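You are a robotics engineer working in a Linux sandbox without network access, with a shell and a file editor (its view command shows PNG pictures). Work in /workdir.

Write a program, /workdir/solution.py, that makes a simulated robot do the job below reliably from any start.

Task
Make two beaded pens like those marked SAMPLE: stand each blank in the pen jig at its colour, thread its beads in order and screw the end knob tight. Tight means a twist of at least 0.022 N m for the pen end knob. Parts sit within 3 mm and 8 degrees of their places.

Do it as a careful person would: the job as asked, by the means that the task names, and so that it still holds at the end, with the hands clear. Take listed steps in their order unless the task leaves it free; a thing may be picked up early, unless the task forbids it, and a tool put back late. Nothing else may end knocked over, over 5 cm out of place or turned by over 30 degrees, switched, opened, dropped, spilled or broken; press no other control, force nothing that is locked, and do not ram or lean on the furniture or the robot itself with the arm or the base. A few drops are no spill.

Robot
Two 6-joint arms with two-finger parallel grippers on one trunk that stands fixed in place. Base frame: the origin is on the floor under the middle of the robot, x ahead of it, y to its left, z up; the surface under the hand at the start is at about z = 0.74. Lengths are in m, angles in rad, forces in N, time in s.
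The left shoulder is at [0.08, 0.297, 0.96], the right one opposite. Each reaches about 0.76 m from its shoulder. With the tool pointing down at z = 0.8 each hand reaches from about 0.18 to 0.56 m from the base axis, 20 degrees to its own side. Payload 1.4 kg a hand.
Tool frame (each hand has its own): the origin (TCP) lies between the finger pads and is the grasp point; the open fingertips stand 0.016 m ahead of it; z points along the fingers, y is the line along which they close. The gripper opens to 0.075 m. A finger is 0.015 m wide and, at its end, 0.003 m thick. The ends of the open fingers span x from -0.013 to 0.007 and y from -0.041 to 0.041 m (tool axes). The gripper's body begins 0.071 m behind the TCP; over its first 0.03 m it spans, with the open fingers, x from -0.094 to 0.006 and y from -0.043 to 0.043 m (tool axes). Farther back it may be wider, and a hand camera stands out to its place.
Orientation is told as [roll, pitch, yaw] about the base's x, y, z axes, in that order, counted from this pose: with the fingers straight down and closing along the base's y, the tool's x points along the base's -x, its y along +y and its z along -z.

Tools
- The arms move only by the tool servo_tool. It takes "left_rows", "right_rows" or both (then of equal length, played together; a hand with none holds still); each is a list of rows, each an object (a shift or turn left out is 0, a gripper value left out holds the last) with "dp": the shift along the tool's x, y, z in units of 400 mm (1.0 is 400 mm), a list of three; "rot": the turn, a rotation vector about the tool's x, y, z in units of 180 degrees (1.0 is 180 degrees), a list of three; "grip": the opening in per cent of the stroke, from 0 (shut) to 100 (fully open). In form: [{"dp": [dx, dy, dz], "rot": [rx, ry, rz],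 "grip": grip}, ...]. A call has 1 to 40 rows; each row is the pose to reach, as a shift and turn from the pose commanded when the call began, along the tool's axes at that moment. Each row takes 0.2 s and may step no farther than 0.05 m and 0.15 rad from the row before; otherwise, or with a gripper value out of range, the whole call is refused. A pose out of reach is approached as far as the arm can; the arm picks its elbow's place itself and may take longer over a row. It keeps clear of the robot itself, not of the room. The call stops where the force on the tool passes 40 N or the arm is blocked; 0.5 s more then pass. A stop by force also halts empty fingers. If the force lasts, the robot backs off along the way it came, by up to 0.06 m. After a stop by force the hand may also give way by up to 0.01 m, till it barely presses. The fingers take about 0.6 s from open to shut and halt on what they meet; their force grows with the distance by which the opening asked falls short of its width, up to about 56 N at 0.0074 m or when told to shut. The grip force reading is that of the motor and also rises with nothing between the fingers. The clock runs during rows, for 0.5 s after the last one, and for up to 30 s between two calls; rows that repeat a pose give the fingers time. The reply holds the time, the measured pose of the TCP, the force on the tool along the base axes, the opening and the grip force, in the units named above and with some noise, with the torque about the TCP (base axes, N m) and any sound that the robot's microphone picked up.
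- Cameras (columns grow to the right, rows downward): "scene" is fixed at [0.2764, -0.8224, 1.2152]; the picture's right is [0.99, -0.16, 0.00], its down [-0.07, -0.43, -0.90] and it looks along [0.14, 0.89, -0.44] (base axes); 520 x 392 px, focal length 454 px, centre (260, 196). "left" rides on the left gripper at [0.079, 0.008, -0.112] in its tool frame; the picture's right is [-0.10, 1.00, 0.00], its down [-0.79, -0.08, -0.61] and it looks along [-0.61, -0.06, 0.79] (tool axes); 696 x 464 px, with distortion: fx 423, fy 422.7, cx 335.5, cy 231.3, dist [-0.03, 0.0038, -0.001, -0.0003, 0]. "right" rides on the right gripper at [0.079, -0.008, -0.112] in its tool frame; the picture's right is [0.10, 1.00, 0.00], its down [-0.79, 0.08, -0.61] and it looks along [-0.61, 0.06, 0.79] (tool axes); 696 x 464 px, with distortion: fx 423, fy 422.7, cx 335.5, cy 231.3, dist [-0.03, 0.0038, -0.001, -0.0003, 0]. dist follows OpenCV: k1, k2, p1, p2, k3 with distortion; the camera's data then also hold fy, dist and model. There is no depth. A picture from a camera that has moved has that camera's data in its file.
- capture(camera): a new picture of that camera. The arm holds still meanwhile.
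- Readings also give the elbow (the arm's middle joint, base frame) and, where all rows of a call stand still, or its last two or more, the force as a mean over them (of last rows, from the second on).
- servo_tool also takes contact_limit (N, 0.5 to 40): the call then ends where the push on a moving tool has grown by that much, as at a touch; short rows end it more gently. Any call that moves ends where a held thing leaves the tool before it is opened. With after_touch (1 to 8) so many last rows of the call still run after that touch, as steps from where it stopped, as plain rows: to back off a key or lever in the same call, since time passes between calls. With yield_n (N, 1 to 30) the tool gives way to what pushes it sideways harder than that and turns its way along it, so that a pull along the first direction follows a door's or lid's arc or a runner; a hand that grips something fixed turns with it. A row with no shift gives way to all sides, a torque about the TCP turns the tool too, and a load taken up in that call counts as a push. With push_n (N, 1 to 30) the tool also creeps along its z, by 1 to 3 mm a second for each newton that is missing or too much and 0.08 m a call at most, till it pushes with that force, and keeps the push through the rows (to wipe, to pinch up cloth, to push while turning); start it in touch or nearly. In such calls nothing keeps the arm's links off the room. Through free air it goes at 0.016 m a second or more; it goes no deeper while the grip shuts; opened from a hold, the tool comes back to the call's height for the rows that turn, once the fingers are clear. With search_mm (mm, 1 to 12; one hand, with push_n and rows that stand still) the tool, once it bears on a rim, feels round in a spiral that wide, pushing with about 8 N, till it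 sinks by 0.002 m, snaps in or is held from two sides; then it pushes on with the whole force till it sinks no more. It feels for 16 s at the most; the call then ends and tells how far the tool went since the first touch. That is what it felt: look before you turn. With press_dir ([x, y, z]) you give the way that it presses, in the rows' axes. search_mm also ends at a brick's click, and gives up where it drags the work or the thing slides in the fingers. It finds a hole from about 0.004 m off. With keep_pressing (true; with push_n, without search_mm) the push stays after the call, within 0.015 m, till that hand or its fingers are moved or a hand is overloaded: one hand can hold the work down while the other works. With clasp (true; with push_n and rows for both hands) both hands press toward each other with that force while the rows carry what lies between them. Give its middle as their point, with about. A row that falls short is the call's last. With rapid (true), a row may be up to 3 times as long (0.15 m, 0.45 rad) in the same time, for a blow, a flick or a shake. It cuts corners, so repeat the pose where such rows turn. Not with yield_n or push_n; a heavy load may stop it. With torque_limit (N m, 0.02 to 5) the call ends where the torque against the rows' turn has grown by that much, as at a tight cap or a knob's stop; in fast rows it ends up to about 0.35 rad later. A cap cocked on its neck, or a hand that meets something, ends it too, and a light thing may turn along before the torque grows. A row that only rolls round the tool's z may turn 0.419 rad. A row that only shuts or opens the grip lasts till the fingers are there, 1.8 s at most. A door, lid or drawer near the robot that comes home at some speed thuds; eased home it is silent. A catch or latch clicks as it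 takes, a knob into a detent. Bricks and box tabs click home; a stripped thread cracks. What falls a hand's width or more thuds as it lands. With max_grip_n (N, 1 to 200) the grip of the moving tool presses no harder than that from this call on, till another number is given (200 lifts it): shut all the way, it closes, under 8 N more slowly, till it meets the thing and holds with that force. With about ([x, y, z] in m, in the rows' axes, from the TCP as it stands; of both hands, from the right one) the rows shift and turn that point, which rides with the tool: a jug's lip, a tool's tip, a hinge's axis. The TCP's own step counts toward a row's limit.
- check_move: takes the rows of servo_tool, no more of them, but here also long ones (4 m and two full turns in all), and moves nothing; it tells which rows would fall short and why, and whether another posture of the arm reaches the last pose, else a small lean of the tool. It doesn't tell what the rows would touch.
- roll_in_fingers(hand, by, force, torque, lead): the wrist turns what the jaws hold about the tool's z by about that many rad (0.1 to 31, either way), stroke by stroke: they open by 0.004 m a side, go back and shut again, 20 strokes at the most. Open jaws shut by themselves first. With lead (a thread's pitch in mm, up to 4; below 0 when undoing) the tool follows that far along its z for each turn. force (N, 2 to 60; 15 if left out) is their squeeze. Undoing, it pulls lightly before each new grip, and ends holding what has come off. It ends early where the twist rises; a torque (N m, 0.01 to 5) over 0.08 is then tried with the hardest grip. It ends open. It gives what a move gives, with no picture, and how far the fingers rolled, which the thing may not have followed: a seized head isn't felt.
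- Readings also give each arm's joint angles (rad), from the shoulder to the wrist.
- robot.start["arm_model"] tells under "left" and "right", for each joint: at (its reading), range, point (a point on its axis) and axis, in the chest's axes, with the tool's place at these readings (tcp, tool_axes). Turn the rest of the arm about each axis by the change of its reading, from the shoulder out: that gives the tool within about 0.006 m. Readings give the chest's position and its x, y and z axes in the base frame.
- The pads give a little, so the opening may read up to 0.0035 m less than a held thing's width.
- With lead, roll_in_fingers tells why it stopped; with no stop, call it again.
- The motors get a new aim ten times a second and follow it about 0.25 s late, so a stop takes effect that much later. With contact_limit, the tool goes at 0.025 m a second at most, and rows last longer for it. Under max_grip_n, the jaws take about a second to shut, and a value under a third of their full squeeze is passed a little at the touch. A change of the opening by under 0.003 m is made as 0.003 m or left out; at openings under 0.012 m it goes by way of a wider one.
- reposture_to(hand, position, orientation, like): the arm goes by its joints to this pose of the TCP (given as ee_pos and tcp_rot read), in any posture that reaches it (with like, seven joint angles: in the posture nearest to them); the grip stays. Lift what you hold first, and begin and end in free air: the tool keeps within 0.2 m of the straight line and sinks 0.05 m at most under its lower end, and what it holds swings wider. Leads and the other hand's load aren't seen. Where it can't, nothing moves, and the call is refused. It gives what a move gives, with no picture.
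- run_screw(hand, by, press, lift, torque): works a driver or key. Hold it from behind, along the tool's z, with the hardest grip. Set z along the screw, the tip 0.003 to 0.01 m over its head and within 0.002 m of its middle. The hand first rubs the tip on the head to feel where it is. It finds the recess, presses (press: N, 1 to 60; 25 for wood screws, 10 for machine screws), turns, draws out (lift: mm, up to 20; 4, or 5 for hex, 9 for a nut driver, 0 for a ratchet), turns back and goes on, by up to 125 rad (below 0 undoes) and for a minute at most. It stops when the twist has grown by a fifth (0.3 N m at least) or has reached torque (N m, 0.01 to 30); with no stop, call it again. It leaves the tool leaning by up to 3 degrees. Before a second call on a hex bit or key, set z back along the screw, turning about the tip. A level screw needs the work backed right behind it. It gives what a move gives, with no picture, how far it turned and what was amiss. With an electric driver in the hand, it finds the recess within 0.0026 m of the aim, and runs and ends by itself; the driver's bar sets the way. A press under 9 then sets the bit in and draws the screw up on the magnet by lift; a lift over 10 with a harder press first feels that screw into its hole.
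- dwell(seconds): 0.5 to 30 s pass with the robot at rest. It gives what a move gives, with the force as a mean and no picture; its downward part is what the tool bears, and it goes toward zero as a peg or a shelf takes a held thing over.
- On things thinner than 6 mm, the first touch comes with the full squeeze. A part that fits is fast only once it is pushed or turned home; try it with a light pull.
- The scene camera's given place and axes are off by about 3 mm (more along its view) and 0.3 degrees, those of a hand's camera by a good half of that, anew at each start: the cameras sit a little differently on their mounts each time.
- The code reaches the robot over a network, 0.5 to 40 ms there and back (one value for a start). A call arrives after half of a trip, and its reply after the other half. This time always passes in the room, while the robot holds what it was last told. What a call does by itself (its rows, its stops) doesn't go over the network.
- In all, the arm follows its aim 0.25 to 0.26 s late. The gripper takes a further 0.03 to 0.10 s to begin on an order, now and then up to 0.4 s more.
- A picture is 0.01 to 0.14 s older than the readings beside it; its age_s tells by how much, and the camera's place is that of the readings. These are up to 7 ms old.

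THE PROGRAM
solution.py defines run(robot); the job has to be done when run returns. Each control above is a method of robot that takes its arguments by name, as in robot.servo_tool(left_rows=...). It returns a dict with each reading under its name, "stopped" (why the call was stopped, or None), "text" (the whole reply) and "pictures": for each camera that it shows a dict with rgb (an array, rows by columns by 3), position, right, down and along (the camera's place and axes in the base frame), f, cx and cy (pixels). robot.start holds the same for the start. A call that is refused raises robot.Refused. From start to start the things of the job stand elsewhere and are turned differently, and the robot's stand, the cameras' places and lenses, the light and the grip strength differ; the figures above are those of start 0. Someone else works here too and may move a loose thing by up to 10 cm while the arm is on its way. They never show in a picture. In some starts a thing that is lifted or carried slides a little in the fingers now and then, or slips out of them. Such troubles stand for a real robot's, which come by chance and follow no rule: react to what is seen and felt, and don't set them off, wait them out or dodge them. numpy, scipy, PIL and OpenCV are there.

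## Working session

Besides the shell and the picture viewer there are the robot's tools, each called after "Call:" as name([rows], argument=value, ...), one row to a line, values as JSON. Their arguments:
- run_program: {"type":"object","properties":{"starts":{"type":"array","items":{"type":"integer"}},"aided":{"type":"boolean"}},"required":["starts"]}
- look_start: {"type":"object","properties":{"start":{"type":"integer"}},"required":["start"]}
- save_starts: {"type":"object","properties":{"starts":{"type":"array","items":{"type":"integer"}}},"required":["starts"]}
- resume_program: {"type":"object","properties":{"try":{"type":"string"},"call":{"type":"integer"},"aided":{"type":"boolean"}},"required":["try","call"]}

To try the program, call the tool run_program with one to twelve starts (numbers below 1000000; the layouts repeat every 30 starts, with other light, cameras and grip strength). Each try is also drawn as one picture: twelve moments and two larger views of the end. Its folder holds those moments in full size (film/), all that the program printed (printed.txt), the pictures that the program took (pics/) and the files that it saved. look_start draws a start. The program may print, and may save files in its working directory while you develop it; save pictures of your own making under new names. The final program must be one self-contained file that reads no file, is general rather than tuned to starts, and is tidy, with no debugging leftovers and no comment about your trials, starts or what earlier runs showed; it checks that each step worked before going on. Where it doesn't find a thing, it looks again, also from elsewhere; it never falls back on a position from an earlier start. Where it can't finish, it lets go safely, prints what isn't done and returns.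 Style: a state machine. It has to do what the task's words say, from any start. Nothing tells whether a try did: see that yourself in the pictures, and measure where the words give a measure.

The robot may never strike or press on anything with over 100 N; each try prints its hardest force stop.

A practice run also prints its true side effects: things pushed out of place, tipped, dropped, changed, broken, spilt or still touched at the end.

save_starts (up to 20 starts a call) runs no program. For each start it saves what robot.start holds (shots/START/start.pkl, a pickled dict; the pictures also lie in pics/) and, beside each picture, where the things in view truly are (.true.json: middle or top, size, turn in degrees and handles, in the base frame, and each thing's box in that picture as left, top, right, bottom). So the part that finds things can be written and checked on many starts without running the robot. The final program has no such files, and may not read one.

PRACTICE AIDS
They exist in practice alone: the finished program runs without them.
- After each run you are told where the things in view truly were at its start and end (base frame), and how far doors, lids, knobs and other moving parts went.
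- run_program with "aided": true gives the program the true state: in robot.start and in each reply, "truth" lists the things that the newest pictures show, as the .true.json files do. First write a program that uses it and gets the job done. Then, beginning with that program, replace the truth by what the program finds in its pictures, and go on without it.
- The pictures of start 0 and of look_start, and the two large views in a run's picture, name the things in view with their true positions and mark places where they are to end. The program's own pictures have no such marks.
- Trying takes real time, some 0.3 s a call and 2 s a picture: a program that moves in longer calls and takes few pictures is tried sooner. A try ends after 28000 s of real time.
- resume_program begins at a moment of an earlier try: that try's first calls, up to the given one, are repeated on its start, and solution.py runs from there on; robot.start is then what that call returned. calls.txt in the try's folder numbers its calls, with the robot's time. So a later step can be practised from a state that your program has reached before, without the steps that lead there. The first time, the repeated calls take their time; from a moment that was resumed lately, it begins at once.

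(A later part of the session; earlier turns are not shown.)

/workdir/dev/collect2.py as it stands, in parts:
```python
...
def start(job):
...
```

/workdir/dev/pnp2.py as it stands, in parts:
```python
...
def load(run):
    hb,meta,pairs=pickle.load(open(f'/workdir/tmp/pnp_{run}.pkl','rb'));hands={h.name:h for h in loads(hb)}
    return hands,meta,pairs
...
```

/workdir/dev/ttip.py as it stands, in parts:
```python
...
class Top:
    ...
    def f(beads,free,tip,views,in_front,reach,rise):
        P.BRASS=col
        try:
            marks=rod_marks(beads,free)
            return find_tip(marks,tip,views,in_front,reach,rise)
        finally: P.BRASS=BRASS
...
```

View /workdir/runs/070_start138/film.png

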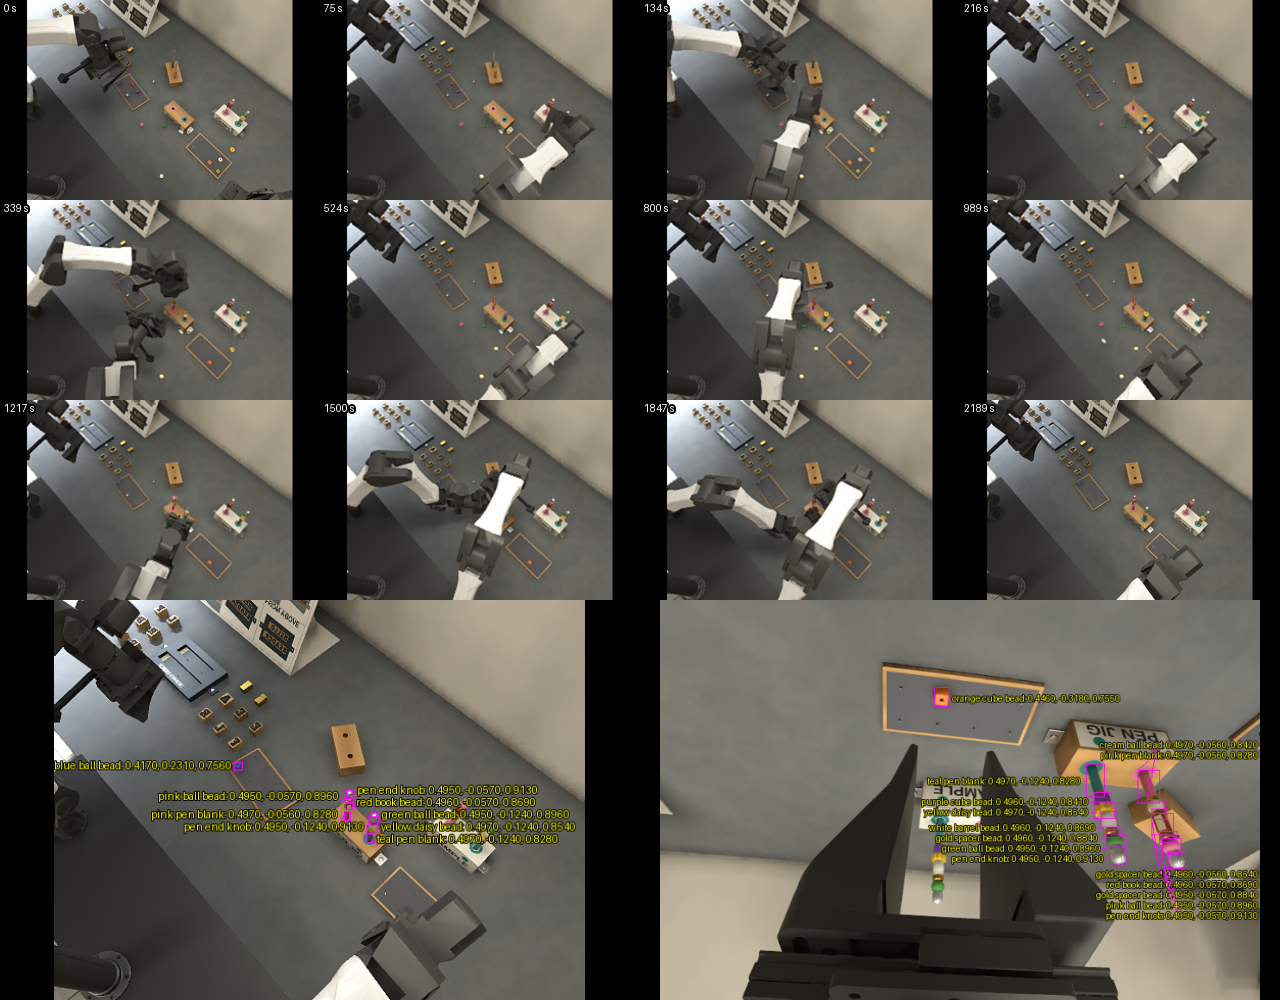

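Call:
run_program(starts=[140,141,142,143,144,145,146,147,148,149], aided=false)

```text
start 140: the program ran to its end; ended at 2244 s after 1567 calls; force stops 0; side effects: none; picture: runs/071_start140/film.png
truly, at the start (base frame, m): pink pen blank middle [0.635, 0.07, 0.827], turned -90.0 degrees; cream ball bead middle [0.55, -0.309, 0.748], turned -61.0 degrees; gold spacer bead middle [0.461, -0.394, 0.748], turned 113.0 degrees; red book bead middle [0.423, 0.124, 0.759], turned -119.0 degrees; gold spacer bead middle [0.495, -0.227, 0.752], turned -86.0 degrees; pink ball bead middle [0.37, -0.08, 0.748], turned -83.0 degrees; teal pen blank middle [0.635, 0.13, 0.827], turned -90.0 degrees; purple cube bead middle [0.49, 0.11, 0.747], turned -168.0 degrees; yellow daisy bead middle [0.533, -0.464, 0.745], turned 8.0 degrees; white barrel bead middle [0.313, -0.224, 0.75], turned -180.0 degrees; gold spacer bead middle [0.482, -0.274, 0.752], turned 59.0 degrees; green ball bead middle [0.621, -0.077, 0.748], turned 40.0 degrees; pen end knob middle [0.532, 0.187, 0.748], turned -87.0 degrees; pen end knob middle [0.324, 0.078, 0.756], turned -112.0 degrees; blue ball bead middle [0.383, 0.196, 0.756], turned -120.0 degrees; bead board middle [0.37, 0.124, 0.746], turned -120.0 degrees
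truly, at the end (base frame, m): pink pen blank middle [0.497, -0.054, 0.828], turned -176.0 degrees; cream ball bead middle [0.497, -0.054, 0.842], turned -86.0 degrees; gold spacer bead middle [0.495, -0.125, 0.884], turned 84.0 degrees; red book bead middle [0.495, -0.054, 0.869], turned 159.0 degrees; gold spacer bead middle [0.496, -0.054, 0.854], turned -163.0 degrees; pink ball bead middle [0.495, -0.053, 0.896], turned -145.0 degrees; teal pen blank middle [0.497, -0.125, 0.828], turned -133.0 degrees; purple cube bead middle [0.496, -0.124, 0.841], turned 167.0 degrees; yellow daisy bead middle [0.496, -0.124, 0.854], turned 30.0 degrees; white barrel bead middle [0.496, -0.125, 0.869], turned 148.0 degrees; gold spacer bead middle [0.495, -0.053, 0.884], turned 40.0 degrees; green ball bead middle [0.495, -0.125, 0.896], turned 7.0 degrees; pen end knob middle [0.495, -0.125, 0.913], turned 177.0 degrees; pen end knob middle [0.495, -0.053, 0.913], turned -108.0 degrees; blue ball bead middle [0.383, 0.196, 0.756], turned -120.0 degrees; letter l block middle [0.453, 0.345, 0.752], turned -94.0 degrees
inspect: the gold spacer is no longer where it was
inspect: the gold spacer is no longer where it was
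inspect: the gold spacer is no longer where it was
inspect: the gold spacer is no longer where it was
tighten: the fingers did not close on the knob of the pink pen
The pink pen is done.
The teal pen is done.

start 141: the program ran to its end; ended at 1685 s after 1123 calls; force stops 0; side effects: none; picture: runs/071_start141/film.png
truly, at the start (base frame, m): pink pen blank middle [0.635, 0.149, 0.827], turned -75.0 degrees; cream ball bead middle [0.51, -0.311, 0.756], turned -164.0 degrees; gold spacer bead middle [0.438, -0.333, 0.752], turned -91.0 degrees; red book bead middle [0.473, 0.21, 0.759], turned -89.0 degrees; gold spacer bead middle [0.554, -0.119, 0.744], turned 170.0 degrees; pink ball bead middle [0.432, 0.028, 0.748], turned 168.0 degrees; teal pen blank middle [0.619, 0.207, 0.827], turned -75.0 degrees; purple cube bead middle [0.473, 0.164, 0.755], turned -89.0 degrees; yellow daisy bead middle [0.577, -0.303, 0.745], turned -137.0 degrees; white barrel bead middle [0.434, -0.134, 0.75], turned 31.0 degrees; gold spacer bead middle [0.441, -0.241, 0.752], turned -91.0 degrees; green ball bead middle [0.587, 0.048, 0.748], turned 111.0 degrees; pen end knob middle [0.472, 0.256, 0.756], turned -89.0 degrees; pen end knob middle [0.405, 0.142, 0.756], turned -27.0 degrees; blue ball bead middle [0.424, 0.256, 0.756], turned -89.0 degrees; bead board middle [0.449, 0.187, 0.746], turned -89.0 degrees
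truly, at the end (base frame, m): pink pen blank middle [0.498, -0.006, 0.828], turned -136.0 degrees; cream ball bead middle [0.498, -0.006, 0.842], turned -106.0 degrees; gold spacer bead middle [0.496, -0.074, 0.884], turned -147.0 degrees; red book bead middle [0.498, -0.006, 0.869], turned -136.0 degrees; gold spacer bead middle [0.499, -0.007, 0.884], turned -158.0 degrees; pink ball bead middle [0.499, -0.007, 0.896], turned 163.0 degrees; teal pen blank middle [0.497, -0.075, 0.828], turned -89.0 degrees; purple cube bead middle [0.497, -0.074, 0.842], turned -159.0 degrees; yellow daisy bead middle [0.497, -0.074, 0.854], turned -153.0 degrees; white barrel bead middle [0.496, -0.074, 0.869], turned 6.0 degrees; gold spacer bead middle [0.499, -0.006, 0.854], turned -80.0 degrees; green ball bead middle [0.496, -0.074, 0.896], turned 76.0 degrees; pen end knob middle [0.495, -0.074, 0.913], turned -63.0 degrees; pen end knob middle [0.498, -0.008, 0.913], turned -2.0 degrees; blue ball bead middle [0.423, 0.256, 0.756], turned -89.0 degrees; orange cube bead middle [0.439, -0.287, 0.755], turned -92.0 degrees
The pink pen is done.
The teal pen is done.

start 142: the program ran to its end; ended at 1779 s after 1160 calls; force stops 0; side effects: none; picture: runs/071_start142/film.png
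truly, at the start (base frame, m): pink pen blank middle [0.602, -0.005, 0.827], turned -73.0 degrees; cream ball bead middle [0.523, -0.382, 0.756], turned -45.0 degrees; gold spacer bead middle [0.41, -0.256, 0.744], turned 86.0 degrees; red book bead middle [0.438, 0.179, 0.759], turned -76.0 degrees; gold spacer bead middle [0.577, -0.289, 0.744], turned -62.0 degrees; pink ball bead middle [0.429, -0.043, 0.748], turned -64.0 degrees; teal pen blank middle [0.585, 0.052, 0.827], turned -73.0 degrees; purple cube bead middle [0.449, 0.134, 0.755], turned -76.0 degrees; yellow daisy bead middle [0.542, -0.438, 0.753], turned -160.0 degrees; white barrel bead middle [0.42, -0.158, 0.75], turned 138.0 degrees; gold spacer bead middle [0.486, -0.323, 0.752], turned -97.0 degrees; green ball bead middle [0.426, 0.017, 0.748], turned -133.0 degrees; pen end knob middle [0.491, 0.218, 0.747], turned -83.0 degrees; pen end knob middle [0.402, 0.122, 0.756], turned -76.0 degrees; blue ball bead middle [0.38, 0.212, 0.756], turned -76.0 degrees; bead board middle [0.42, 0.15, 0.746], turned -76.0 degrees
truly, at the end (base frame, m): pink pen blank middle [0.497, -0.056, 0.828], turned -106.0 degrees; cream ball bead middle [0.497, -0.056, 0.842], turned -29.0 degrees; gold spacer bead middle [0.496, -0.057, 0.884], turned 75.0 degrees; red book bead middle [0.496, -0.057, 0.869], turned -160.0 degrees; gold spacer bead middle [0.496, -0.056, 0.854], turned -62.0 degrees; pink ball bead middle [0.495, -0.056, 0.896], turned -95.0 degrees; teal pen blank middle [0.497, -0.126, 0.828], turned -85.0 degrees; purple cube bead middle [0.497, -0.127, 0.841], turned -75.0 degrees; yellow daisy bead middle [0.497, -0.127, 0.854], turned -106.0 degrees; white barrel bead middle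 [0.496, -0.127, 0.869], turned 129.0 degrees; gold spacer bead middle [0.496, -0.127, 0.884], turned -82.0 degrees; green ball bead middle [0.496, -0.127, 0.896], turned -163.0 degrees; pen end knob middle [0.495, -0.056, 0.913], turned 132.0 degrees; pen end knob middle [0.496, -0.127, 0.913], turned -70.0 degrees; blue ball bead middle [0.379, 0.211, 0.756], turned -76.0 degrees; letter l block middle [0.453, 0.345, 0.752], turned -94.0 degrees
inspect: the end knob is no longer where it was
start_knob: there is no place to watch from
start_knob: there is no place to watch from
The pink pen is done.
The teal pen is done.

start 143: the program ran to its end; ended at 1875 s after 1273 calls; force stops 0; side effects: none; picture: runs/071_start143/film.png
truly, at the start (base frame, m): pink pen blank middle [0.681, 0.001, 0.827], turned -63.0 degrees; cream ball bead middle [0.492, -0.388, 0.756], turned -69.0 degrees; gold spacer bead middle [0.463, -0.448, 0.752], turned -69.0 degrees; red book bead middle [0.556, 0.178, 0.746], turned -93.0 degrees; gold spacer bead middle [0.424, -0.205, 0.744], turned 106.0 degrees; pink ball bead middle [0.429, -0.041, 0.748], turned 62.0 degrees; teal pen blank middle [0.654, 0.055, 0.827], turned -63.0 degrees; purple cube bead middle [0.513, 0.059, 0.755], turned 122.0 degrees; yellow daisy bead middle [0.508, -0.431, 0.753], turned -69.0 degrees; white barrel bead middle [0.386, -0.155, 0.75], turned 153.0 degrees; gold spacer bead middle [0.43, -0.362, 0.752], turned -69.0 degrees; green ball bead middle [0.579, -0.048, 0.748], turned 62.0 degrees; pen end knob middle [0.498, 0.167, 0.756], turned -72.0 degrees; pen end knob middle [0.476, 0.085, 0.756], turned 160.0 degrees; letter r block middle [0.453, 0.355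, 0.752], turned -85.0 degrees; letter a block middle [0.52, 0.355, 0.752], turned -90.0 degrees
truly, at the end (base frame, m): pink pen blank middle [0.497, -0.106, 0.828], turned -75.0 degrees; cream ball bead middle [0.497, -0.106, 0.842], turned -49.0 degrees; gold spacer bead middle [0.496, -0.107, 0.884], turned -10.0 degrees; red book bead middle [0.497, -0.106, 0.869], turned 109.0 degrees; gold spacer bead middle [0.496, -0.107, 0.854], turned 116.0 degrees; pink ball bead middle [0.496, -0.107, 0.896], turned 42.0 degrees; teal pen blank middle [0.499, -0.176, 0.828], turned -81.0 degrees; purple cube bead middle [0.5, -0.177, 0.841], turned 99.0 degrees; yellow daisy bead middle [0.5, -0.177, 0.854], turned -37.0 degrees; white barrel bead middle [0.5, -0.178, 0.869], turned 149.0 degrees; gold spacer bead middle [0.501, -0.178, 0.884], turned -42.0 degrees; green ball bead middle [0.501, -0.178, 0.896], turned 72.0 degrees; pen end knob middle [0.501, -0.178, 0.913], turned -52.0 degrees; pen end knob middle [0.496, -0.107, 0.913], turned -158.0 degrees; letter r block middle [0.453, 0.355, 0.752], turned -85.0 degrees; letter l block middle [0.453, 0.295, 0.752], turned -94.0 degrees
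thread: the right hand was stopped: stopped in row 6 (right hand): the held thing left the tool; the commanded pose is now the measured one
tighten: the knob of the teal pen does not get tight
The pink pen is done.
The teal pen is done.

start 144: the program ran to its end; ended at 1633 s after 1076 calls; force stops 0; side effects: none; picture: runs/071_start144/film.png
truly, at the start (base frame, m): pink pen blank middle [0.641, -0.109, 0.827], turned -92.0 degrees; cream ball bead middle [0.504, -0.375, 0.756], turned -102.0 degrees; gold spacer bead middle [0.391, -0.3, 0.744], turned 131.0 degrees; red book bead middle [0.513, 0.099, 0.759], turned 42.0 degrees; gold spacer bead middle [0.569, -0.165, 0.744], turned 87.0 degrees; pink ball bead middle [0.368, -0.082, 0.748], turned -159.0 degrees; teal pen blank middle [0.643, -0.049, 0.827], turned -92.0 degrees; purple cube bead middle [0.516, 0.031, 0.755], turned 162.0 degrees; yellow daisy bead middle [0.494, -0.42, 0.753], turned -102.0 degrees; white barrel bead middle [0.383, -0.226, 0.75], turned -166.0 degrees; gold spacer bead middle [0.484, -0.271, 0.752], turned -6.0 degrees; green ball bead middle [0.402, -0.128, 0.748], turned -148.0 degrees; pen end knob middle [0.465, 0.147, 0.756], turned 109.0 degrees; pen end knob middle [0.449, 0.041, 0.756], turned -134.0 degrees; blue ball bead middle [0.439, 0.121, 0.756], turned -77.0 degrees; bead board middle [0.478, 0.06, 0.746], turned -77.0 degrees
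truly, at the end (base frame, m): pink pen blank middle [0.497, -0.106, 0.828], turned -87.0 degrees; cream ball bead middle [0.497, -0.106, 0.842], turned -69.0 degrees; gold spacer bead middle [0.496, -0.176, 0.884], turned 132.0 degrees; red book bead middle [0.496, -0.107, 0.869], turned 26.0 degrees; gold spacer bead middle [0.496, -0.107, 0.884], turned 123.0 degrees; pink ball bead middle [0.496, -0.107, 0.896], turned -171.0 degrees; teal pen blank middle [0.497, -0.175, 0.828], turned -130.0 degrees; purple cube bead middle [0.496, -0.175, 0.841], turned -175.0 degrees; yellow daisy bead middle [0.496, -0.175, 0.854], turned -74.0 degrees; white barrel bead middle [0.496, -0.175, 0.869], turned -167.0 degrees; gold spacer bead middle [0.496, -0.106, 0.854], turned -60.0 degrees; green ball bead middle [0.496, -0.175, 0.896], turned -177.0 degrees; pen end knob middle [0.496, -0.175, 0.913], turned 129.0 degrees; pen end knob middle [0.496, -0.107, 0.913], turned -86.0 degrees; orange cube bead middle [0.456, -0.365, 0.755], turned -102.0 degrees; bead board middle [0.484, -0.348, 0.746], turned -102.0 degrees
The pink pen is done.
The teal pen is done.

start 145: the program ran to its end; ended at 1746 s after 1173 calls; force stops 0; side effects: none; picture: runs/071_start145/film.png
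truly, at the start (base frame, m): pink pen blank middle [0.642, 0.125, 0.827], turned -113.0 degrees; cream ball bead middle [0.515, -0.197, 0.756], turned -73.0 degrees; gold spacer bead middle [0.477, -0.238, 0.752], turned 112.0 degrees; red book bead middle [0.58, 0.287, 0.751], turned 74.0 degrees; gold spacer bead middle [0.615, 0.058, 0.744], turned 39.0 degrees; pink ball bead middle [0.355, 0.189, 0.748], turned -87.0 degrees; teal pen blank middle [0.666, 0.18, 0.827], turned -113.0 degrees; purple cube bead middle [0.57, 0.184, 0.747], turned 131.0 degrees; yellow daisy bead middle [0.585, -0.343, 0.745], turned 162.0 degrees; white barrel bead middle [0.369, 0.021, 0.75], turned 160.0 degrees; gold spacer bead middle [0.472, -0.156, 0.752], turned 89.0 degrees; green ball bead middle [0.507, 0.201, 0.756], turned -90.0 degrees; pen end knob middle [0.685, 0.313, 0.748], turned 149.0 degrees; pen end knob middle [0.459, 0.247, 0.756], turned -90.0 degrees; lamp leaf middle [0.318, -0.608, 0.766], turned -90.0 degrees; blue ball bead middle [0.459, 0.339, 0.756], turned -90.0 degrees
truly, at the end (base frame, m): pink pen blank middle [0.497, 0.096, 0.828], turned -127.0 degrees; cream ball bead middle [0.497, 0.096, 0.842], turned -51.0 degrees; gold spacer bead middle [0.496, 0.096, 0.884], turned -159.0 degrees; red book bead middle [0.496, 0.096, 0.869], turned 55.0 degrees; gold spacer bead middle [0.496, 0.024, 0.884], turned 33.0 degrees; pink ball bead middle [0.496, 0.096, 0.896], turned -98.0 degrees; teal pen blank middle [0.497, 0.025, 0.828], turned -102.0 degrees; purple cube bead middle [0.497, 0.024, 0.841], turned 144.0 degrees; yellow daisy bead middle [0.497, 0.024, 0.854], turned -161.0 degrees; white barrel bead middle [0.496, 0.024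, 0.869], turned 168.0 degrees; gold spacer bead middle [0.496, 0.096, 0.854], turned 110.0 degrees; green ball bead middle [0.496, 0.024, 0.896], turned -67.0 degrees; pen end knob middle [0.496, 0.024, 0.913], turned -179.0 degrees; pen end knob middle [0.495, 0.097, 0.913], turned -49.0 degrees; blue ball bead middle [0.459, 0.34, 0.756], turned -90.0 degrees; letter f block middle [0.453, 0.435, 0.752], turned -95.0 degrees
The pink pen is done.
The teal pen is done.

start 146: the program ran to its end; ended at 1619 s after 1074 calls; force stops 0; side effects: none; picture: runs/071_start146/film.png
truly, at the start (base frame, m): pink pen blank middle [0.671, 0.119, 0.827], turned -126.0 degrees; cream ball bead middle [0.554, -0.272, 0.756], turned -74.0 degrees; gold spacer bead middle [0.52, -0.329, 0.752], turned -74.0 degrees; red book bead middle [0.484, 0.224, 0.759], turned -78.0 degrees; gold spacer bead middle [0.528, -0.183, 0.752], turned -74.0 degrees; pink ball bead middle [0.358, 0.07, 0.748], turned 64.0 degrees; teal pen blank middle [0.706, 0.168, 0.827], turned -126.0 degrees; purple cube bead middle [0.555, 0.172, 0.747], turned 166.0 degrees; yellow daisy bead middle [0.55, -0.419, 0.745], turned -148.0 degrees; white barrel bead middle [0.402, -0.182, 0.75], turned -2.0 degrees; gold spacer bead middle [0.495, -0.241, 0.752], turned -74.0 degrees; green ball bead middle [0.448, 0.06, 0.748], turned -51.0 degrees; pen end knob middle [0.474, 0.269, 0.756], turned -78.0 degrees; pen end knob middle [0.446, 0.141, 0.756], turned -144.0 degrees; blue ball bead middle [0.427, 0.259, 0.756], turned -78.0 degrees; bead board middle [0.465, 0.197, 0.746], turned -78.0 degrees
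truly, at the end (base frame, m): pink pen blank middle [0.497, -0.005, 0.828], turned -158.0 degrees; cream ball bead middle [0.496, -0.005, 0.842], turned -71.0 degrees; gold spacer bead middle [0.499, -0.076, 0.884], turned -18.0 degrees; red book bead middle [0.496, -0.005, 0.869], turned -139.0 degrees; gold spacer bead middle [0.496, -0.006, 0.884], turned -14.0 degrees; pink ball bead middle [0.496, -0.006, 0.896], turned 32.0 degrees; teal pen blank middle [0.499, -0.075, 0.828], turned -118.0 degrees; purple cube bead middle [0.498, -0.076, 0.841], turned 139.0 degrees; yellow daisy bead middle [0.499, -0.076, 0.854], turned -113.0 degrees; white barrel bead middle [0.499, -0.076, 0.869], turned 9.0 degrees; gold spacer bead middle [0.496, -0.006, 0.854], turned -60.0 degrees; green ball bead middle [0.499, -0.076, 0.896], turned -62.0 degrees; pen end knob middle [0.495, -0.006, 0.913], turned -41.0 degrees; pen end knob middle [0.499, -0.076, 0.913], turned -101.0 degrees; blue ball bead middle [0.427, 0.259, 0.756], turned -78.0 degrees; letter f block middle [0.453, 0.335, 0.752], turned -95.0 degrees
The pink pen is done.
The teal pen is done.

start 147: the program ran to its end; ended at 1612 s after 1068 calls; force stops 0; side effects: none; picture: runs/071_start147/film.png
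truly, at the start (base frame, m): pink pen blank middle [0.677, 0.014, 0.827], turned -63.0 degrees; cream ball bead middle [0.583, -0.277, 0.748], turned 33.0 degrees; gold spacer bead middle [0.395, -0.488, 0.744], turned 44.0 degrees; red book bead middle [0.486, 0.131, 0.759], turned -83.0 degrees; gold spacer bead middle [0.507, -0.281, 0.752], turned -90.0 degrees; pink ball bead middle [0.443, -0.031, 0.748], turned 22.0 degrees; teal pen blank middle [0.649, 0.068, 0.827], turned -63.0 degrees; purple cube bead middle [0.51, 0.081, 0.755], turned 71.0 degrees; yellow daisy bead middle [0.565, -0.468, 0.745], turned 10.0 degrees; white barrel bead middle [0.344, -0.299, 0.75], turned -156.0 degrees; gold spacer bead middle [0.483, -0.325, 0.752], turned -9.0 degrees; green ball bead middle [0.582, -0.091, 0.748], turned -16.0 degrees; pen end knob middle [0.491, 0.18, 0.756], turned -152.0 degrees; pen end knob middle [0.452, 0.071, 0.756], turned -77.0 degrees; blue ball bead middle [0.433, 0.171, 0.756], turned -83.0 degrees; bead board middle [0.465, 0.105, 0.746], turned -83.0 degrees
truly, at the end (base frame, m): pink pen blank middle [0.497, -0.106, 0.828], turned -76.0 degrees; cream ball bead middle [0.497, -0.106, 0.842], turned 49.0 degrees; gold spacer bead middle [0.501, -0.175, 0.884], turned 92.0 degrees; red book bead middle [0.497, -0.107, 0.869], turned -140.0 degrees; gold spacer bead middle [0.497, -0.106, 0.854], turned -111.0 degrees; pink ball bead middle [0.497, -0.107, 0.896], turned 1.0 degrees; teal pen blank middle [0.499, -0.174, 0.828], turned -74.0 degrees; purple cube bead middle [0.5, -0.174, 0.841], turned 60.0 degrees; yellow daisy bead middle [0.5, -0.174, 0.854], turned 50.0 degrees; white barrel bead middle [0.5, -0.174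, 0.869], turned -136.0 degrees; gold spacer bead middle [0.497, -0.107, 0.884], turned 6.0 degrees; green ball bead middle [0.504, -0.166, 0.898], turned -65.0 degrees; pen end knob middle [0.501, -0.174, 0.913], turned -94.0 degrees; pen end knob middle [0.496, -0.107, 0.913], turned -18.0 degrees; letter r block middle [0.453, 0.355, 0.752], turned -85.0 degrees; letter l block middle [0.453, 0.295, 0.752], turned -94.0 degrees
The pink pen is done.
The teal pen is done.

start 148: the program ran to its end; ended at 2257 s after 1556 calls; force stops 0; side effects: none; picture: runs/071_start148/film.png
truly, at the start (base frame, m): pink pen blank middle [0.654, -0.001, 0.827], turned -115.0 degrees; cream ball bead middle [0.434, -0.347, 0.756], turned -89.0 degrees; gold spacer bead middle [0.541, -0.403, 0.744], turned 44.0 degrees; red book bead middle [0.497, 0.125, 0.759], turned -66.0 degrees; gold spacer bead middle [0.554, -0.245, 0.744], turned 83.0 degrees; pink ball bead middle [0.381, -0.05, 0.748], turned -115.0 degrees; teal pen blank middle [0.679, 0.054, 0.827], turned -115.0 degrees; purple cube bead middle [0.515, 0.083, 0.755], turned -66.0 degrees; yellow daisy bead middle [0.443, -0.443, 0.745], turned 33.0 degrees; white barrel bead middle [0.509, -0.277, 0.75], turned -85.0 degrees; gold spacer bead middle [0.386, -0.301, 0.752], turned -89.0 degrees; green ball bead middle [0.626, -0.082, 0.748], turned 135.0 degrees; pen end knob middle [0.536, 0.17, 0.747], turned -104.0 degrees; pen end knob middle [0.464, 0.068, 0.756], turned 91.0 degrees; letter r block middle [0.453, 0.355, 0.752], turned -85.0 degrees; orange cube bead middle [0.386, -0.347, 0.755], turned -89.0 degrees
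truly, at the end (base frame, m): pink pen blank middle [0.497, -0.106, 0.828], turned -126.0 degrees; cream ball bead middle [0.496, -0.106, 0.842], turned -42.0 degrees; gold spacer bead middle [0.496, -0.174, 0.884], turned 64.0 degrees; red book bead middle [0.495, -0.106, 0.869], turned -60.0 degrees; gold spacer bead middle [0.496, -0.106, 0.854], turned 103.0 degrees; pink ball bead middle [0.495, -0.106, 0.896], turned -150.0 degrees; teal pen blank middle [0.497, -0.174, 0.828], turned -150.0 degrees; purple cube bead middle [0.497, -0.174, 0.841], turned -77.0 degrees; yellow daisy bead middle [0.497, -0.174, 0.854], turned 63.0 degrees; white barrel bead middle [0.497, -0.174, 0.869], turned -71.0 degrees; gold spacer bead middle [0.495, -0.106, 0.884], turned -89.0 degrees; green ball bead middle [0.496, -0.174, 0.896], turned 87.0 degrees; pen end knob middle [0.496, -0.174, 0.913], turned -154.0 degrees; pen end knob middle [0.495, -0.106, 0.913], turned 138.0 degrees; orange cube bead middle [0.386, -0.345, 0.755], turned -89.0 degrees; bead board middle [0.41, -0.322, 0.746], turned -89.0 degrees
survey: the jig or the samples are not in view
survey: the jig or the samples are not in view
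survey: the jig or the samples are not in view
pick: the fingers did not close on the cream ball as expected
pick: the fingers did not close on the gold spacer as expected
The pink pen is done.
The teal pen is done.

start 149: the program ran to its end; ended at 2348 s after 1638 calls; force stops 0; side effects: none; picture: runs/071_start149/film.png
truly, at the start (base frame, m): pink pen blank middle [0.698, 0.137, 0.827], turned -112.0 degrees; cream ball bead middle [0.459, -0.181, 0.756], turned -89.0 degrees; gold spacer bead middle [0.412, -0.227, 0.752], turned -89.0 degrees; red book bead middle [0.57, 0.277, 0.759], turned -88.0 degrees; gold spacer bead middle [0.543, -0.014, 0.75], turned 16.0 degrees; pink ball bead middle [0.463, 0.22, 0.748], turned 135.0 degrees; teal pen blank middle [0.72, 0.192, 0.827], turned -112.0 degrees; purple cube bead middle [0.572, 0.231, 0.755], turned -88.0 degrees; yellow daisy bead middle [0.46, -0.227, 0.753], turned -89.0 degrees; white barrel bead middle [0.438, -0.006, 0.75], turned -120.0 degrees; gold spacer bead middle [0.41, -0.135, 0.752], turned -89.0 degrees; green ball bead middle [0.546, 0.178, 0.756], turned -52.0 degrees; pen end knob middle [0.568, 0.323, 0.756], turned -88.0 degrees; pen end knob middle [0.524, 0.229, 0.756], turned -88.0 degrees; orange cube bead middle [0.411, -0.181, 0.755], turned -89.0 degrees; blue ball bead middle [0.52, 0.321, 0.756], turned -88.0 degrees
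truly, at the end (base frame, m): pink pen blank middle [0.547, 0.095, 0.828], turned -165.0 degrees; cream ball bead middle [0.546, 0.095, 0.842], turned -98.0 degrees; gold spacer bead middle [0.545, 0.095, 0.884], turned -94.0 degrees; red book bead middle [0.545, 0.095, 0.869], turned -154.0 degrees; gold spacer bead middle [0.549, 0.026, 0.884], turned -167.0 degrees; pink ball bead middle [0.545, 0.095, 0.896], turned 81.0 degrees; teal pen blank middle [0.548, 0.025, 0.828], turned -116.0 degrees; purple cube bead middle [0.548, 0.026, 0.841], turned -130.0 degrees; yellow daisy bead middle [0.549, 0.026, 0.854], turned -106.0 degrees; white barrel bead middle [0.549, 0.025, 0.869], turned -122.0 degrees; gold spacer bead middle [0.546, 0.094, 0.854], turned -119.0 degrees; green ball bead middle [0.549, 0.025, 0.896], turned -44.0 degrees; pen end knob middle [0.549, 0.025, 0.913], turned -44.0 degrees; pen end knob middle [0.545, 0.095, 0.913], turned -82.0 degrees; orange cube bead middle [0.409, -0.179, 0.755], turned -89.0 degrees; bead board middle [0.433, -0.156, 0.746], turned -89.0 degrees
inspect: no gold spacer is in view
inspect: the gold spacer is no longer where it was
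inspect: the left hand was stopped: it fell short
tighten: no room to screw the teal pen tight
The pink pen is done.
The teal pen is done.
```

```bash
cd /workdir; cat dev/pm.py; ls runs/071_start147/pics | grep png | wc -l; ls runs/071_start147/pics | grep -v json | tail -42 | tr '\n' ' '; echo; grep -n capture runs/071_start147/calls.txt | tail -40 | awk '{printf "%s@%s ",$1,$2}'; grep -v -E 'servo_tool$|capture$|check_move$' runs/071_start147/calls.txt | tail -12 | cut -c1-200
```

```text
import sys,cv2,numpy as np,glob
# pm.py run cols scale calls... (pictures of an untraced run, by call number)
run=glob.glob(f'/workdir/runs/{sys.argv[1]}*')[0];cols,sc=int(sys.argv[2]),float(sys.argv[3]);ims=[]
caps=[int(l.split()[0]) for l in open(run+'/calls.txt') if 'capture' in l]
fs=sorted(glob.glob(run+'/pics/*.png'),key=lambda f:int(f.split('/')[-1].split('_')[0]))[3:];F=dict(zip(caps,fs))
for a in sys.argv[4:]:
    lo,hi=(a.split('-')*2)[:2]
    for c in caps:
        if int(lo)<=c<=int(hi):
            im=cv2.resize(cv2.imread(F[c])[::-1,::-1],None,fx=sc,fy=sc,interpolation=cv2.INTER_CUBIC if sc>1 else cv2.INTER_AREA)
            cv2.putText(im,f'{c} {F[c].split("_")[-1][0]}',(4,16),0,.55,(0,255,255),1);ims.append(im)
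while len(ims)%cols: ims.append(ims[0]*0)
cv2.imwrite('/workdir/tmp/a.png',np.vstack([np.hstack(ims[i:i+cols]) for i in range(0,len(ims),cols)]))
251
678_right.png 683_left.png 686_left.png 692_right.png 694_right.png 698_right.png 706_right.png 710_right.png 718_right.png 719_left.png 724_right.png 725_left.png 730_right.png 731_left.png 746_right.png 750_right.png 758_left.png 771_right.png 773_right.png 872_left.png 875_left.png 881_right.png 883_right.png 887_right.png 891_right.png 898_right.png 899_left.png 906_right.png 907_left.png 912_right.png 913_left.png 919_right.png 920_left.png 925_right.png 926_left.png 931_right.png 932_left.png 944_right.png 949_right.png 957_left.png 971_right.png 973_right.png 
639:639@734.8 645:645@744.7 647:647@746.3 651:651@750.6 658:658@761.9 662:662@766.5 670:670@777.5 671:671@777.6 676:676@783.9 677:677@783.9 682:682@788.5 683:683@788.5 697:697@802.9 701:701@806.3 709:709@819.4 722:722@832.9 724:724@837.3 817:817@1126.0 820:820@1131.3 826:826@1142.7 828:828@1144.3 832:832@1148.5 836:836@1153.1 843:843@1165.5 844:844@1165.5 850:850@1173.3 851:851@1173.3 856:856@1179.1 857:857@1179.1 863:863@1186.2 864:864@1186.2 869:869@1192.0 870:870@1192.0 875:875@1197.8 876:876@1197.8 888:888@1211.0 893:893@1215.5 901:901@1229.2 914:914@1241.5 916:916@1244.4 810 1115.4 s reposture_to
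1062 1600.9 s reposture_to
```

```bash
cd /workdir; rm -f tmp/a.png; cat > dev/pc.py <<'EOT'
import sys,cv2,numpy as np,glob,json
# pc.py run cols x,y,z halfsize calls... crops about a point, untraced run
run=glob.glob(f'/workdir/runs/{sys.argv[1]}*')[0];cols=int(sys.argv[2]);P=np.array(sys.argv[3].split(','),float)/1e3;h=float(sys.argv[4])/1e3;ims=[]
caps=[int(l.split()[0]) for l in open(run+'/calls.txt') if 'capture' in l]
fs=sorted(glob.glob(run+'/pics/*.png'),key=lambda f:int(f.split('/')[-1].split('_')[0]))[3:];F=dict(zip(caps,fs))
for a in sys.argv[5:]:
    lo,hi=(a.split('-')*2)[:2]
    for c in caps:
        if int(lo)<=c<=int(hi):
            j=json.load(open(F[c][:-4]+'.json'));d=P-j['position'];z=d@j['along'];p=np.array([d@j['right'],d@j['down']])/z*j['f']+[j['cx'],j['cy']]
            g=np.stack(np.meshgrid(np.linspace(1,-1,300),np.linspace(1,-1,300)),-1)*h/z*j['f']+p
            im=cv2.remap(cv2.imread(F[c]),g.astype(np.float32),None,cv2.INTER_CUBIC)
            cv2.putText(im,f'{c} {F[c].split("_")[-1][0]}',(4,16),0,.55,(0,255,255),1);ims.append(im)
while len(ims)%cols: ims.append(ims[0]*0)
cv2.imwrite('/workdir/tmp/a.png',np.vstack([np.hstack(ims[i:i+cols]) for i in range(0,len(ims),cols)]))
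EOT
python dev/pc.py 071_start147 6 499,-174,910 42 843-916; sed -n '876,1068p' runs/071_start147/calls.txt | awk '{printf "%s:%s ",$1,$2}' | cut -c1-1500
```

```text
876:1197.8 877:1199.0 878:1199.7 879:1200.4 880:1201.1 881:1201.8 882:1202.5 883:1203.6 884:1203.7 885:1208.2 886:1210.3 887:1211.0 888:1211.0 889:1212.2 890:1213.3 891:1214.4 892:1215.5 893:1215.5 894:1217.8 895:1218.7 896:1220.6 897:1221.2 898:1223.9 899:1224.1 900:1229.2 901:1229.2 902:1231.2 903:1232.5 904:1233.8 905:1235.1 906:1237.0 907:1237.1 908:1239.6 909:1239.6 910:1239.6 911:1239.6 912:1239.6 913:1241.5 914:1241.5 915:1244.4 916:1244.4 917:1245.6 918:1247.3 919:1251.2 920:1252.1 921:1255.2 922:1256.9 923:1261.2 924:1262.2 925:1265.3 926:1267.0 927:1271.7 928:1272.6 929:1275.7 930:1277.4 931:1282.5 932:1283.4 933:1286.5 934:1288.2 935:1292.5 936:1293.4 937:1296.5 938:1298.4 939:1302.7 940:1303.6 941:1306.7 942:1308.5 943:1312.8 944:1313.7 945:1316.8 946:1318.5 947:1323.2 948:1324.1 949:1327.2 950:1329.0 951:1333.7 952:1334.6 953:1337.7 954:1339.5 955:1343.8 956:1344.7 957:1347.8 958:1349.7 959:1353.6 960:1354.5 961:1357.6 962:1359.3 963:1363.6 964:1364.5 965:1367.8 966:1369.5 967:1373.0 968:1373.9 969:1377.0 970:1378.8 971:1383.5 972:1384.3 973:1387.5 974:1389.4 975:1393.7 976:1394.6 977:1397.7 978:1399.4 979:1404.1 980:1404.8 981:1408.0 982:1409.7 983:1414.4 984:1415.3 985:1418.4 986:1420.1 987:1425.0 988:1426.0 989:1429.2 990:1430.9 991:1434.8 992:1435.7 993:1438.8 994:1440.5 995:1445.2 996:1445.9 997:1449.0 998:1450.7 999:1455.0 1000:1455.9 1001:1459.0 1002:1460.9 1003:1465.3 1004:1466.2 1005:1469.3 1006:1471.0 1007:1475.3 1008:1476.3 1009:1479.4 1010:1481.3 1011
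```

View /workdir/tmp/a.png

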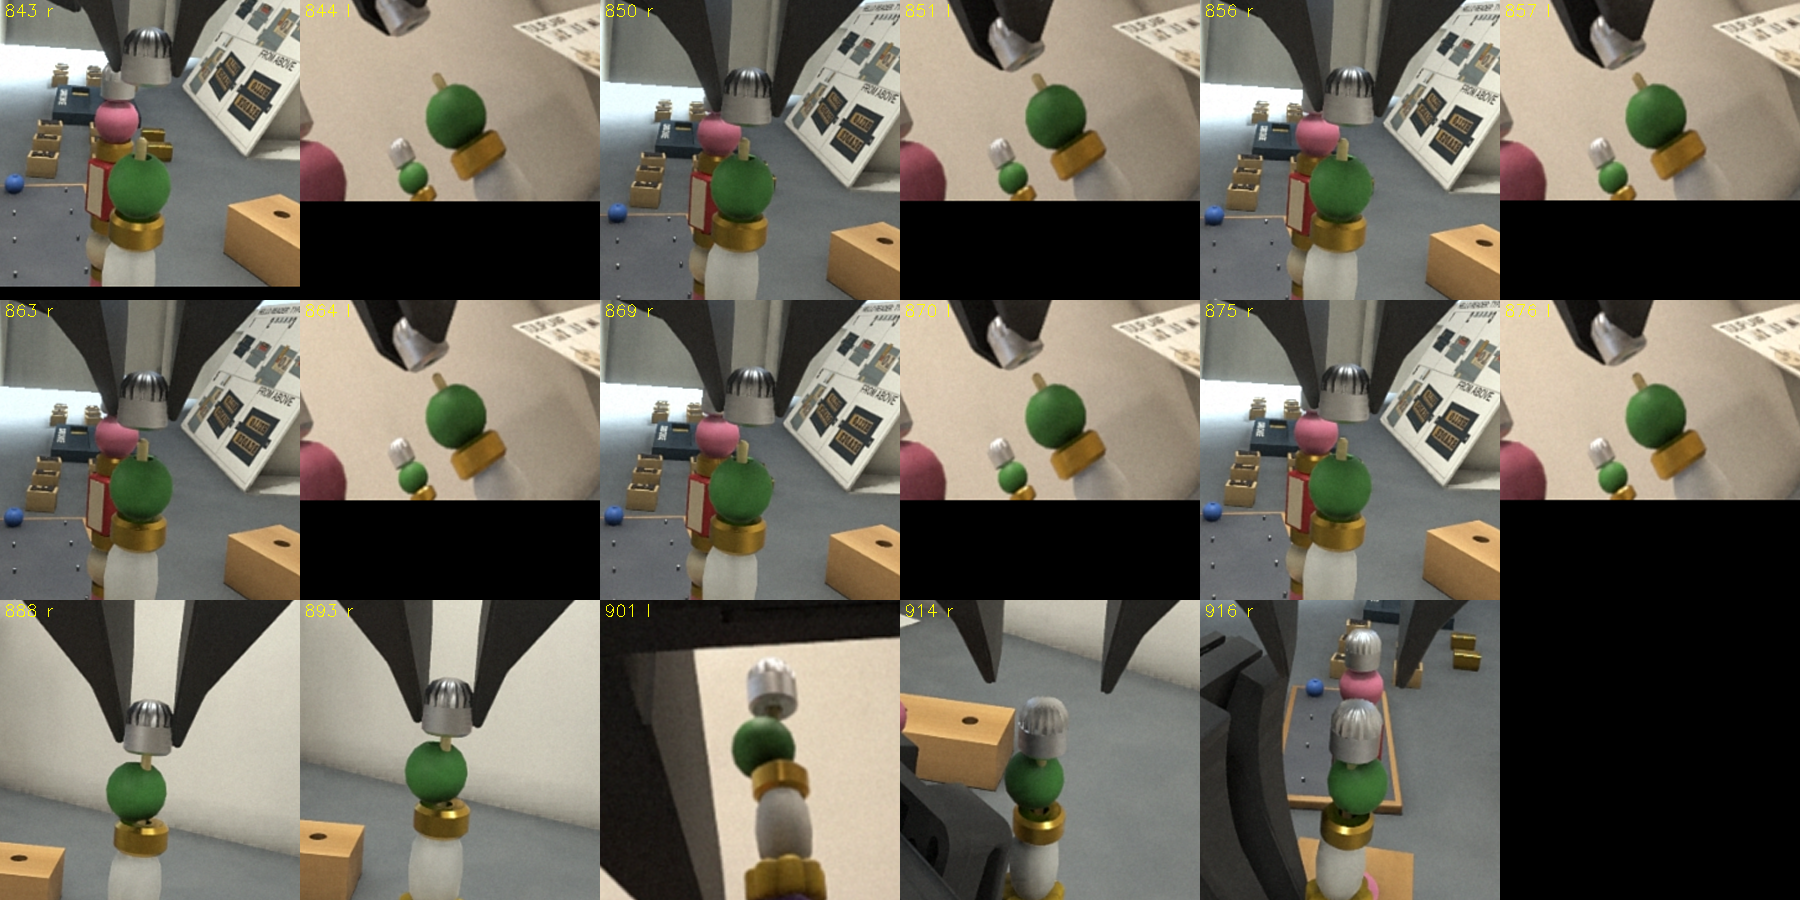

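```bash
cd /workdir; cp solution.py dev/sol_070.py; cat > solution.py <<'EOT'
import numpy as np
def run(robot):
    T={}
    for cam in ('right','left'):
        for t in robot.capture(camera=cam)['truth']: T[t['name'],tuple(t['centre'])]=t
    s=sorted([t for t in T.values() if np.hypot(t['centre'][0]-.499,t['centre'][1]+.174)<.02],key=lambda t:t['centre'][2])
    print([(t['name'][:6],*np.round(np.array(t['centre'])*1e3).astype(int).tolist(),t['tilt'],t['yaw']) for t in s]);print(s[-1])
    print(robot.start['right_ee_pos'],robot.start['right_tcp_rot'],robot.start['right_contact_force'])
EOT
```

```text
(no output)
```

Call:
resume_program(try="071_start147", call=883, aided=true)

```text
start 147: the program ran to its end; ended at 1204 s after 2 calls; force stops 0; side effects: pen end0 is still touched; picture: runs/072_start147/film.png
truly, at the start (base frame, m): pink pen blank middle [0.677, 0.014, 0.827], turned -63.0 degrees; cream ball bead middle [0.583, -0.277, 0.748], turned 33.0 degrees; gold spacer bead middle [0.395, -0.488, 0.744], turned 44.0 degrees; red book bead middle [0.486, 0.131, 0.759], turned -83.0 degrees; gold spacer bead middle [0.507, -0.281, 0.752], turned -90.0 degrees; pink ball bead middle [0.443, -0.031, 0.748], turned 22.0 degrees; teal pen blank middle [0.649, 0.068, 0.827], turned -63.0 degrees; purple cube bead middle [0.51, 0.081, 0.755], turned 71.0 degrees; yellow daisy bead middle [0.565, -0.468, 0.745], turned 10.0 degrees; white barrel bead middle [0.344, -0.299, 0.75], turned -156.0 degrees; gold spacer bead middle [0.483, -0.325, 0.752], turned -9.0 degrees; green ball bead middle [0.582, -0.091, 0.748], turned -16.0 degrees; pen end knob middle [0.491, 0.18, 0.756], turned -152.0 degrees; pen end knob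 middle [0.452, 0.071, 0.756], turned -77.0 degrees; blue ball bead middle [0.433, 0.171, 0.756], turned -83.0 degrees; bead board middle [0.465, 0.105, 0.746], turned -83.0 degrees
truly, at the end (base frame, m): pink pen blank middle [0.497, -0.106, 0.828], turned -76.0 degrees; cream ball bead middle [0.497, -0.106, 0.842], turned 49.0 degrees; gold spacer bead middle [0.499, -0.175, 0.884], turned 88.0 degrees; red book bead middle [0.497, -0.107, 0.869], turned -140.0 degrees; gold spacer bead middle [0.497, -0.106, 0.854], turned -111.0 degrees; pink ball bead middle [0.497, -0.107, 0.896], turned 1.0 degrees; teal pen blank middle [0.498, -0.175, 0.828], turned -79.0 degrees; purple cube bead middle [0.498, -0.174, 0.841], turned 56.0 degrees; yellow daisy bead middle [0.498, -0.174, 0.854], turned 46.0 degrees; white barrel bead middle [0.498, -0.175, 0.869], turned -141.0 degrees; gold spacer bead middle [0.497, -0.107, 0.884], turned 6.0 degrees; green ball bead middle [0.5, -0.172, 0.896], turned -73.0 degrees; pen end knob middle [0.498, -0.175, 0.916], turned -103.0 degrees; pen end knob middle [0.496, -0.107, 0.913], turned -18.0 degrees; bead board middle [0.483, -0.35, 0.746], turned -90.0 degrees; orange cube bead middle [0.459, -0.373, 0.755], turned -90.0 degrees
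[('teal p', 498, -175, 828, 0, -79.0), ('purple', 498, -174, 841, 0, 56.0), ('yellow', 498, -174, 854, 0, 46.0), ('white ', 498, -175, 869, 1, -141.0), ('gold s', 499, -175, 884, 2, 88.0), ('green ', 500, -172, 896, 1, -73.0), ('pen en', 498, -175, 916, 0, -103.0)]
{'name': 'pen end knob', 'centre': [0.498, -0.175, 0.916], 'size': [0.014, 0.014, 0.016], 'yaw': -103.0, 'tilt': 0, 'foot_top_z': [0.908, 0.923]}
[0.496, -0.1829, 0.9287] [0.03, -0.934, 1.341] [1.2, -1.4, 2.2]
```

Call:
resume_program(try="071_start147", call=881, aided=true)

```text
start 147: the program ran to its end; ended at 1202 s after 2 calls; force stops 0; side effects: pen end0 is still touched; picture: runs/073_start147/film.png
truly, at the start (base frame, m): pink pen blank middle [0.677, 0.014, 0.827], turned -63.0 degrees; cream ball bead middle [0.583, -0.277, 0.748], turned 33.0 degrees; gold spacer bead middle [0.395, -0.488, 0.744], turned 44.0 degrees; red book bead middle [0.486, 0.131, 0.759], turned -83.0 degrees; gold spacer bead middle [0.507, -0.281, 0.752], turned -90.0 degrees; pink ball bead middle [0.443, -0.031, 0.748], turned 22.0 degrees; teal pen blank middle [0.649, 0.068, 0.827], turned -63.0 degrees; purple cube bead middle [0.51, 0.081, 0.755], turned 71.0 degrees; yellow daisy bead middle [0.565, -0.468, 0.745], turned 10.0 degrees; white barrel bead middle [0.344, -0.299, 0.75], turned -156.0 degrees; gold spacer bead middle [0.483, -0.325, 0.752], turned -9.0 degrees; green ball bead middle [0.582, -0.091, 0.748], turned -16.0 degrees; pen end knob middle [0.491, 0.18, 0.756], turned -152.0 degrees; pen end knob middle [0.452, 0.071, 0.756], turned -77.0 degrees; blue ball bead middle [0.433, 0.171, 0.756], turned -83.0 degrees; bead board middle [0.465, 0.105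, 0.746], turned -83.0 degrees
truly, at the end (base frame, m): pink pen blank middle [0.497, -0.106, 0.828], turned -76.0 degrees; cream ball bead middle [0.497, -0.106, 0.842], turned 49.0 degrees; gold spacer bead middle [0.499, -0.175, 0.884], turned 90.0 degrees; red book bead middle [0.497, -0.107, 0.869], turned -140.0 degrees; gold spacer bead middle [0.497, -0.106, 0.854], turned -111.0 degrees; pink ball bead middle [0.497, -0.107, 0.896], turned 1.0 degrees; teal pen blank middle [0.498, -0.175, 0.828], turned -79.0 degrees; purple cube bead middle [0.498, -0.174, 0.841], turned 56.0 degrees; yellow daisy bead middle [0.498, -0.174, 0.854], turned 46.0 degrees; white barrel bead middle [0.498, -0.175, 0.869], turned -140.0 degrees; gold spacer bead middle [0.497, -0.107, 0.884], turned 6.0 degrees; green ball bead middle [0.499, -0.174, 0.896], turned -70.0 degrees; pen end knob middle [0.497, -0.176, 0.919], turned -103.0 degrees; pen end knob middle [0.496, -0.107, 0.913], turned -18.0 degrees; bead board middle [0.483, -0.35, 0.746], turned -90.0 degrees; orange cube bead middle [0.459, -0.373, 0.755], turned -90.0 degrees
[('teal p', 498, -175, 828, 0, -79.0), ('purple', 498, -174, 841, 0, 56.0), ('yellow', 498, -174, 854, 0, 46.0), ('white ', 498, -175, 869, 0, -140.0), ('gold s', 499, -175, 884, 0, 90.0), ('green ', 499, -174, 896, 0, -70.0), ('pen en', 497, -176, 919, 0, -103.0)]
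{'name': 'pen end knob', 'centre': [0.497, -0.176, 0.919], 'size': [0.014, 0.014, 0.016], 'yaw': -103.0, 'tilt': 0, 'foot_top_z': [0.911, 0.927]}
[0.4955, -0.1841, 0.9321] [0.035, -0.929, 1.335] [0.0, -1.0, 0.5]
```

```bash
cd /workdir; python - <<'EOT'
import json,glob,numpy as np
for n in (906,912,919,925,931):
    j=json.load(open(f'runs/071_start147/pics/{n}_right.json'));print(n,np.round((np.array(j['position'])+.15*np.array(j['along']))*1e3,1))
for r in ('072','073'):
    f=sorted(glob.glob(f'runs/{r}_start147/pics/*_right.json'),key=lambda f:int(f.split('/')[-1].split('_')[0]))[-1];j=json.load(open(f));print(f,np.round((np.array(j['position'])+.15*np.array(j['along']))*1e3,1))
EOT
```

```text
906 [ 497.2 -170.2  940.8]
912 [ 497.4 -172.3  941.2]
919 [ 496.2 -170.6  939.8]
925 [ 497.7 -172.1  941.1]
931 [ 496.3 -171.1  941.8]
runs/072_start147/pics/941_right.json [ 497.2 -170.6  934.6]
runs/073_start147/pics/939_right.json [ 496.7 -171.6  937.9]
```

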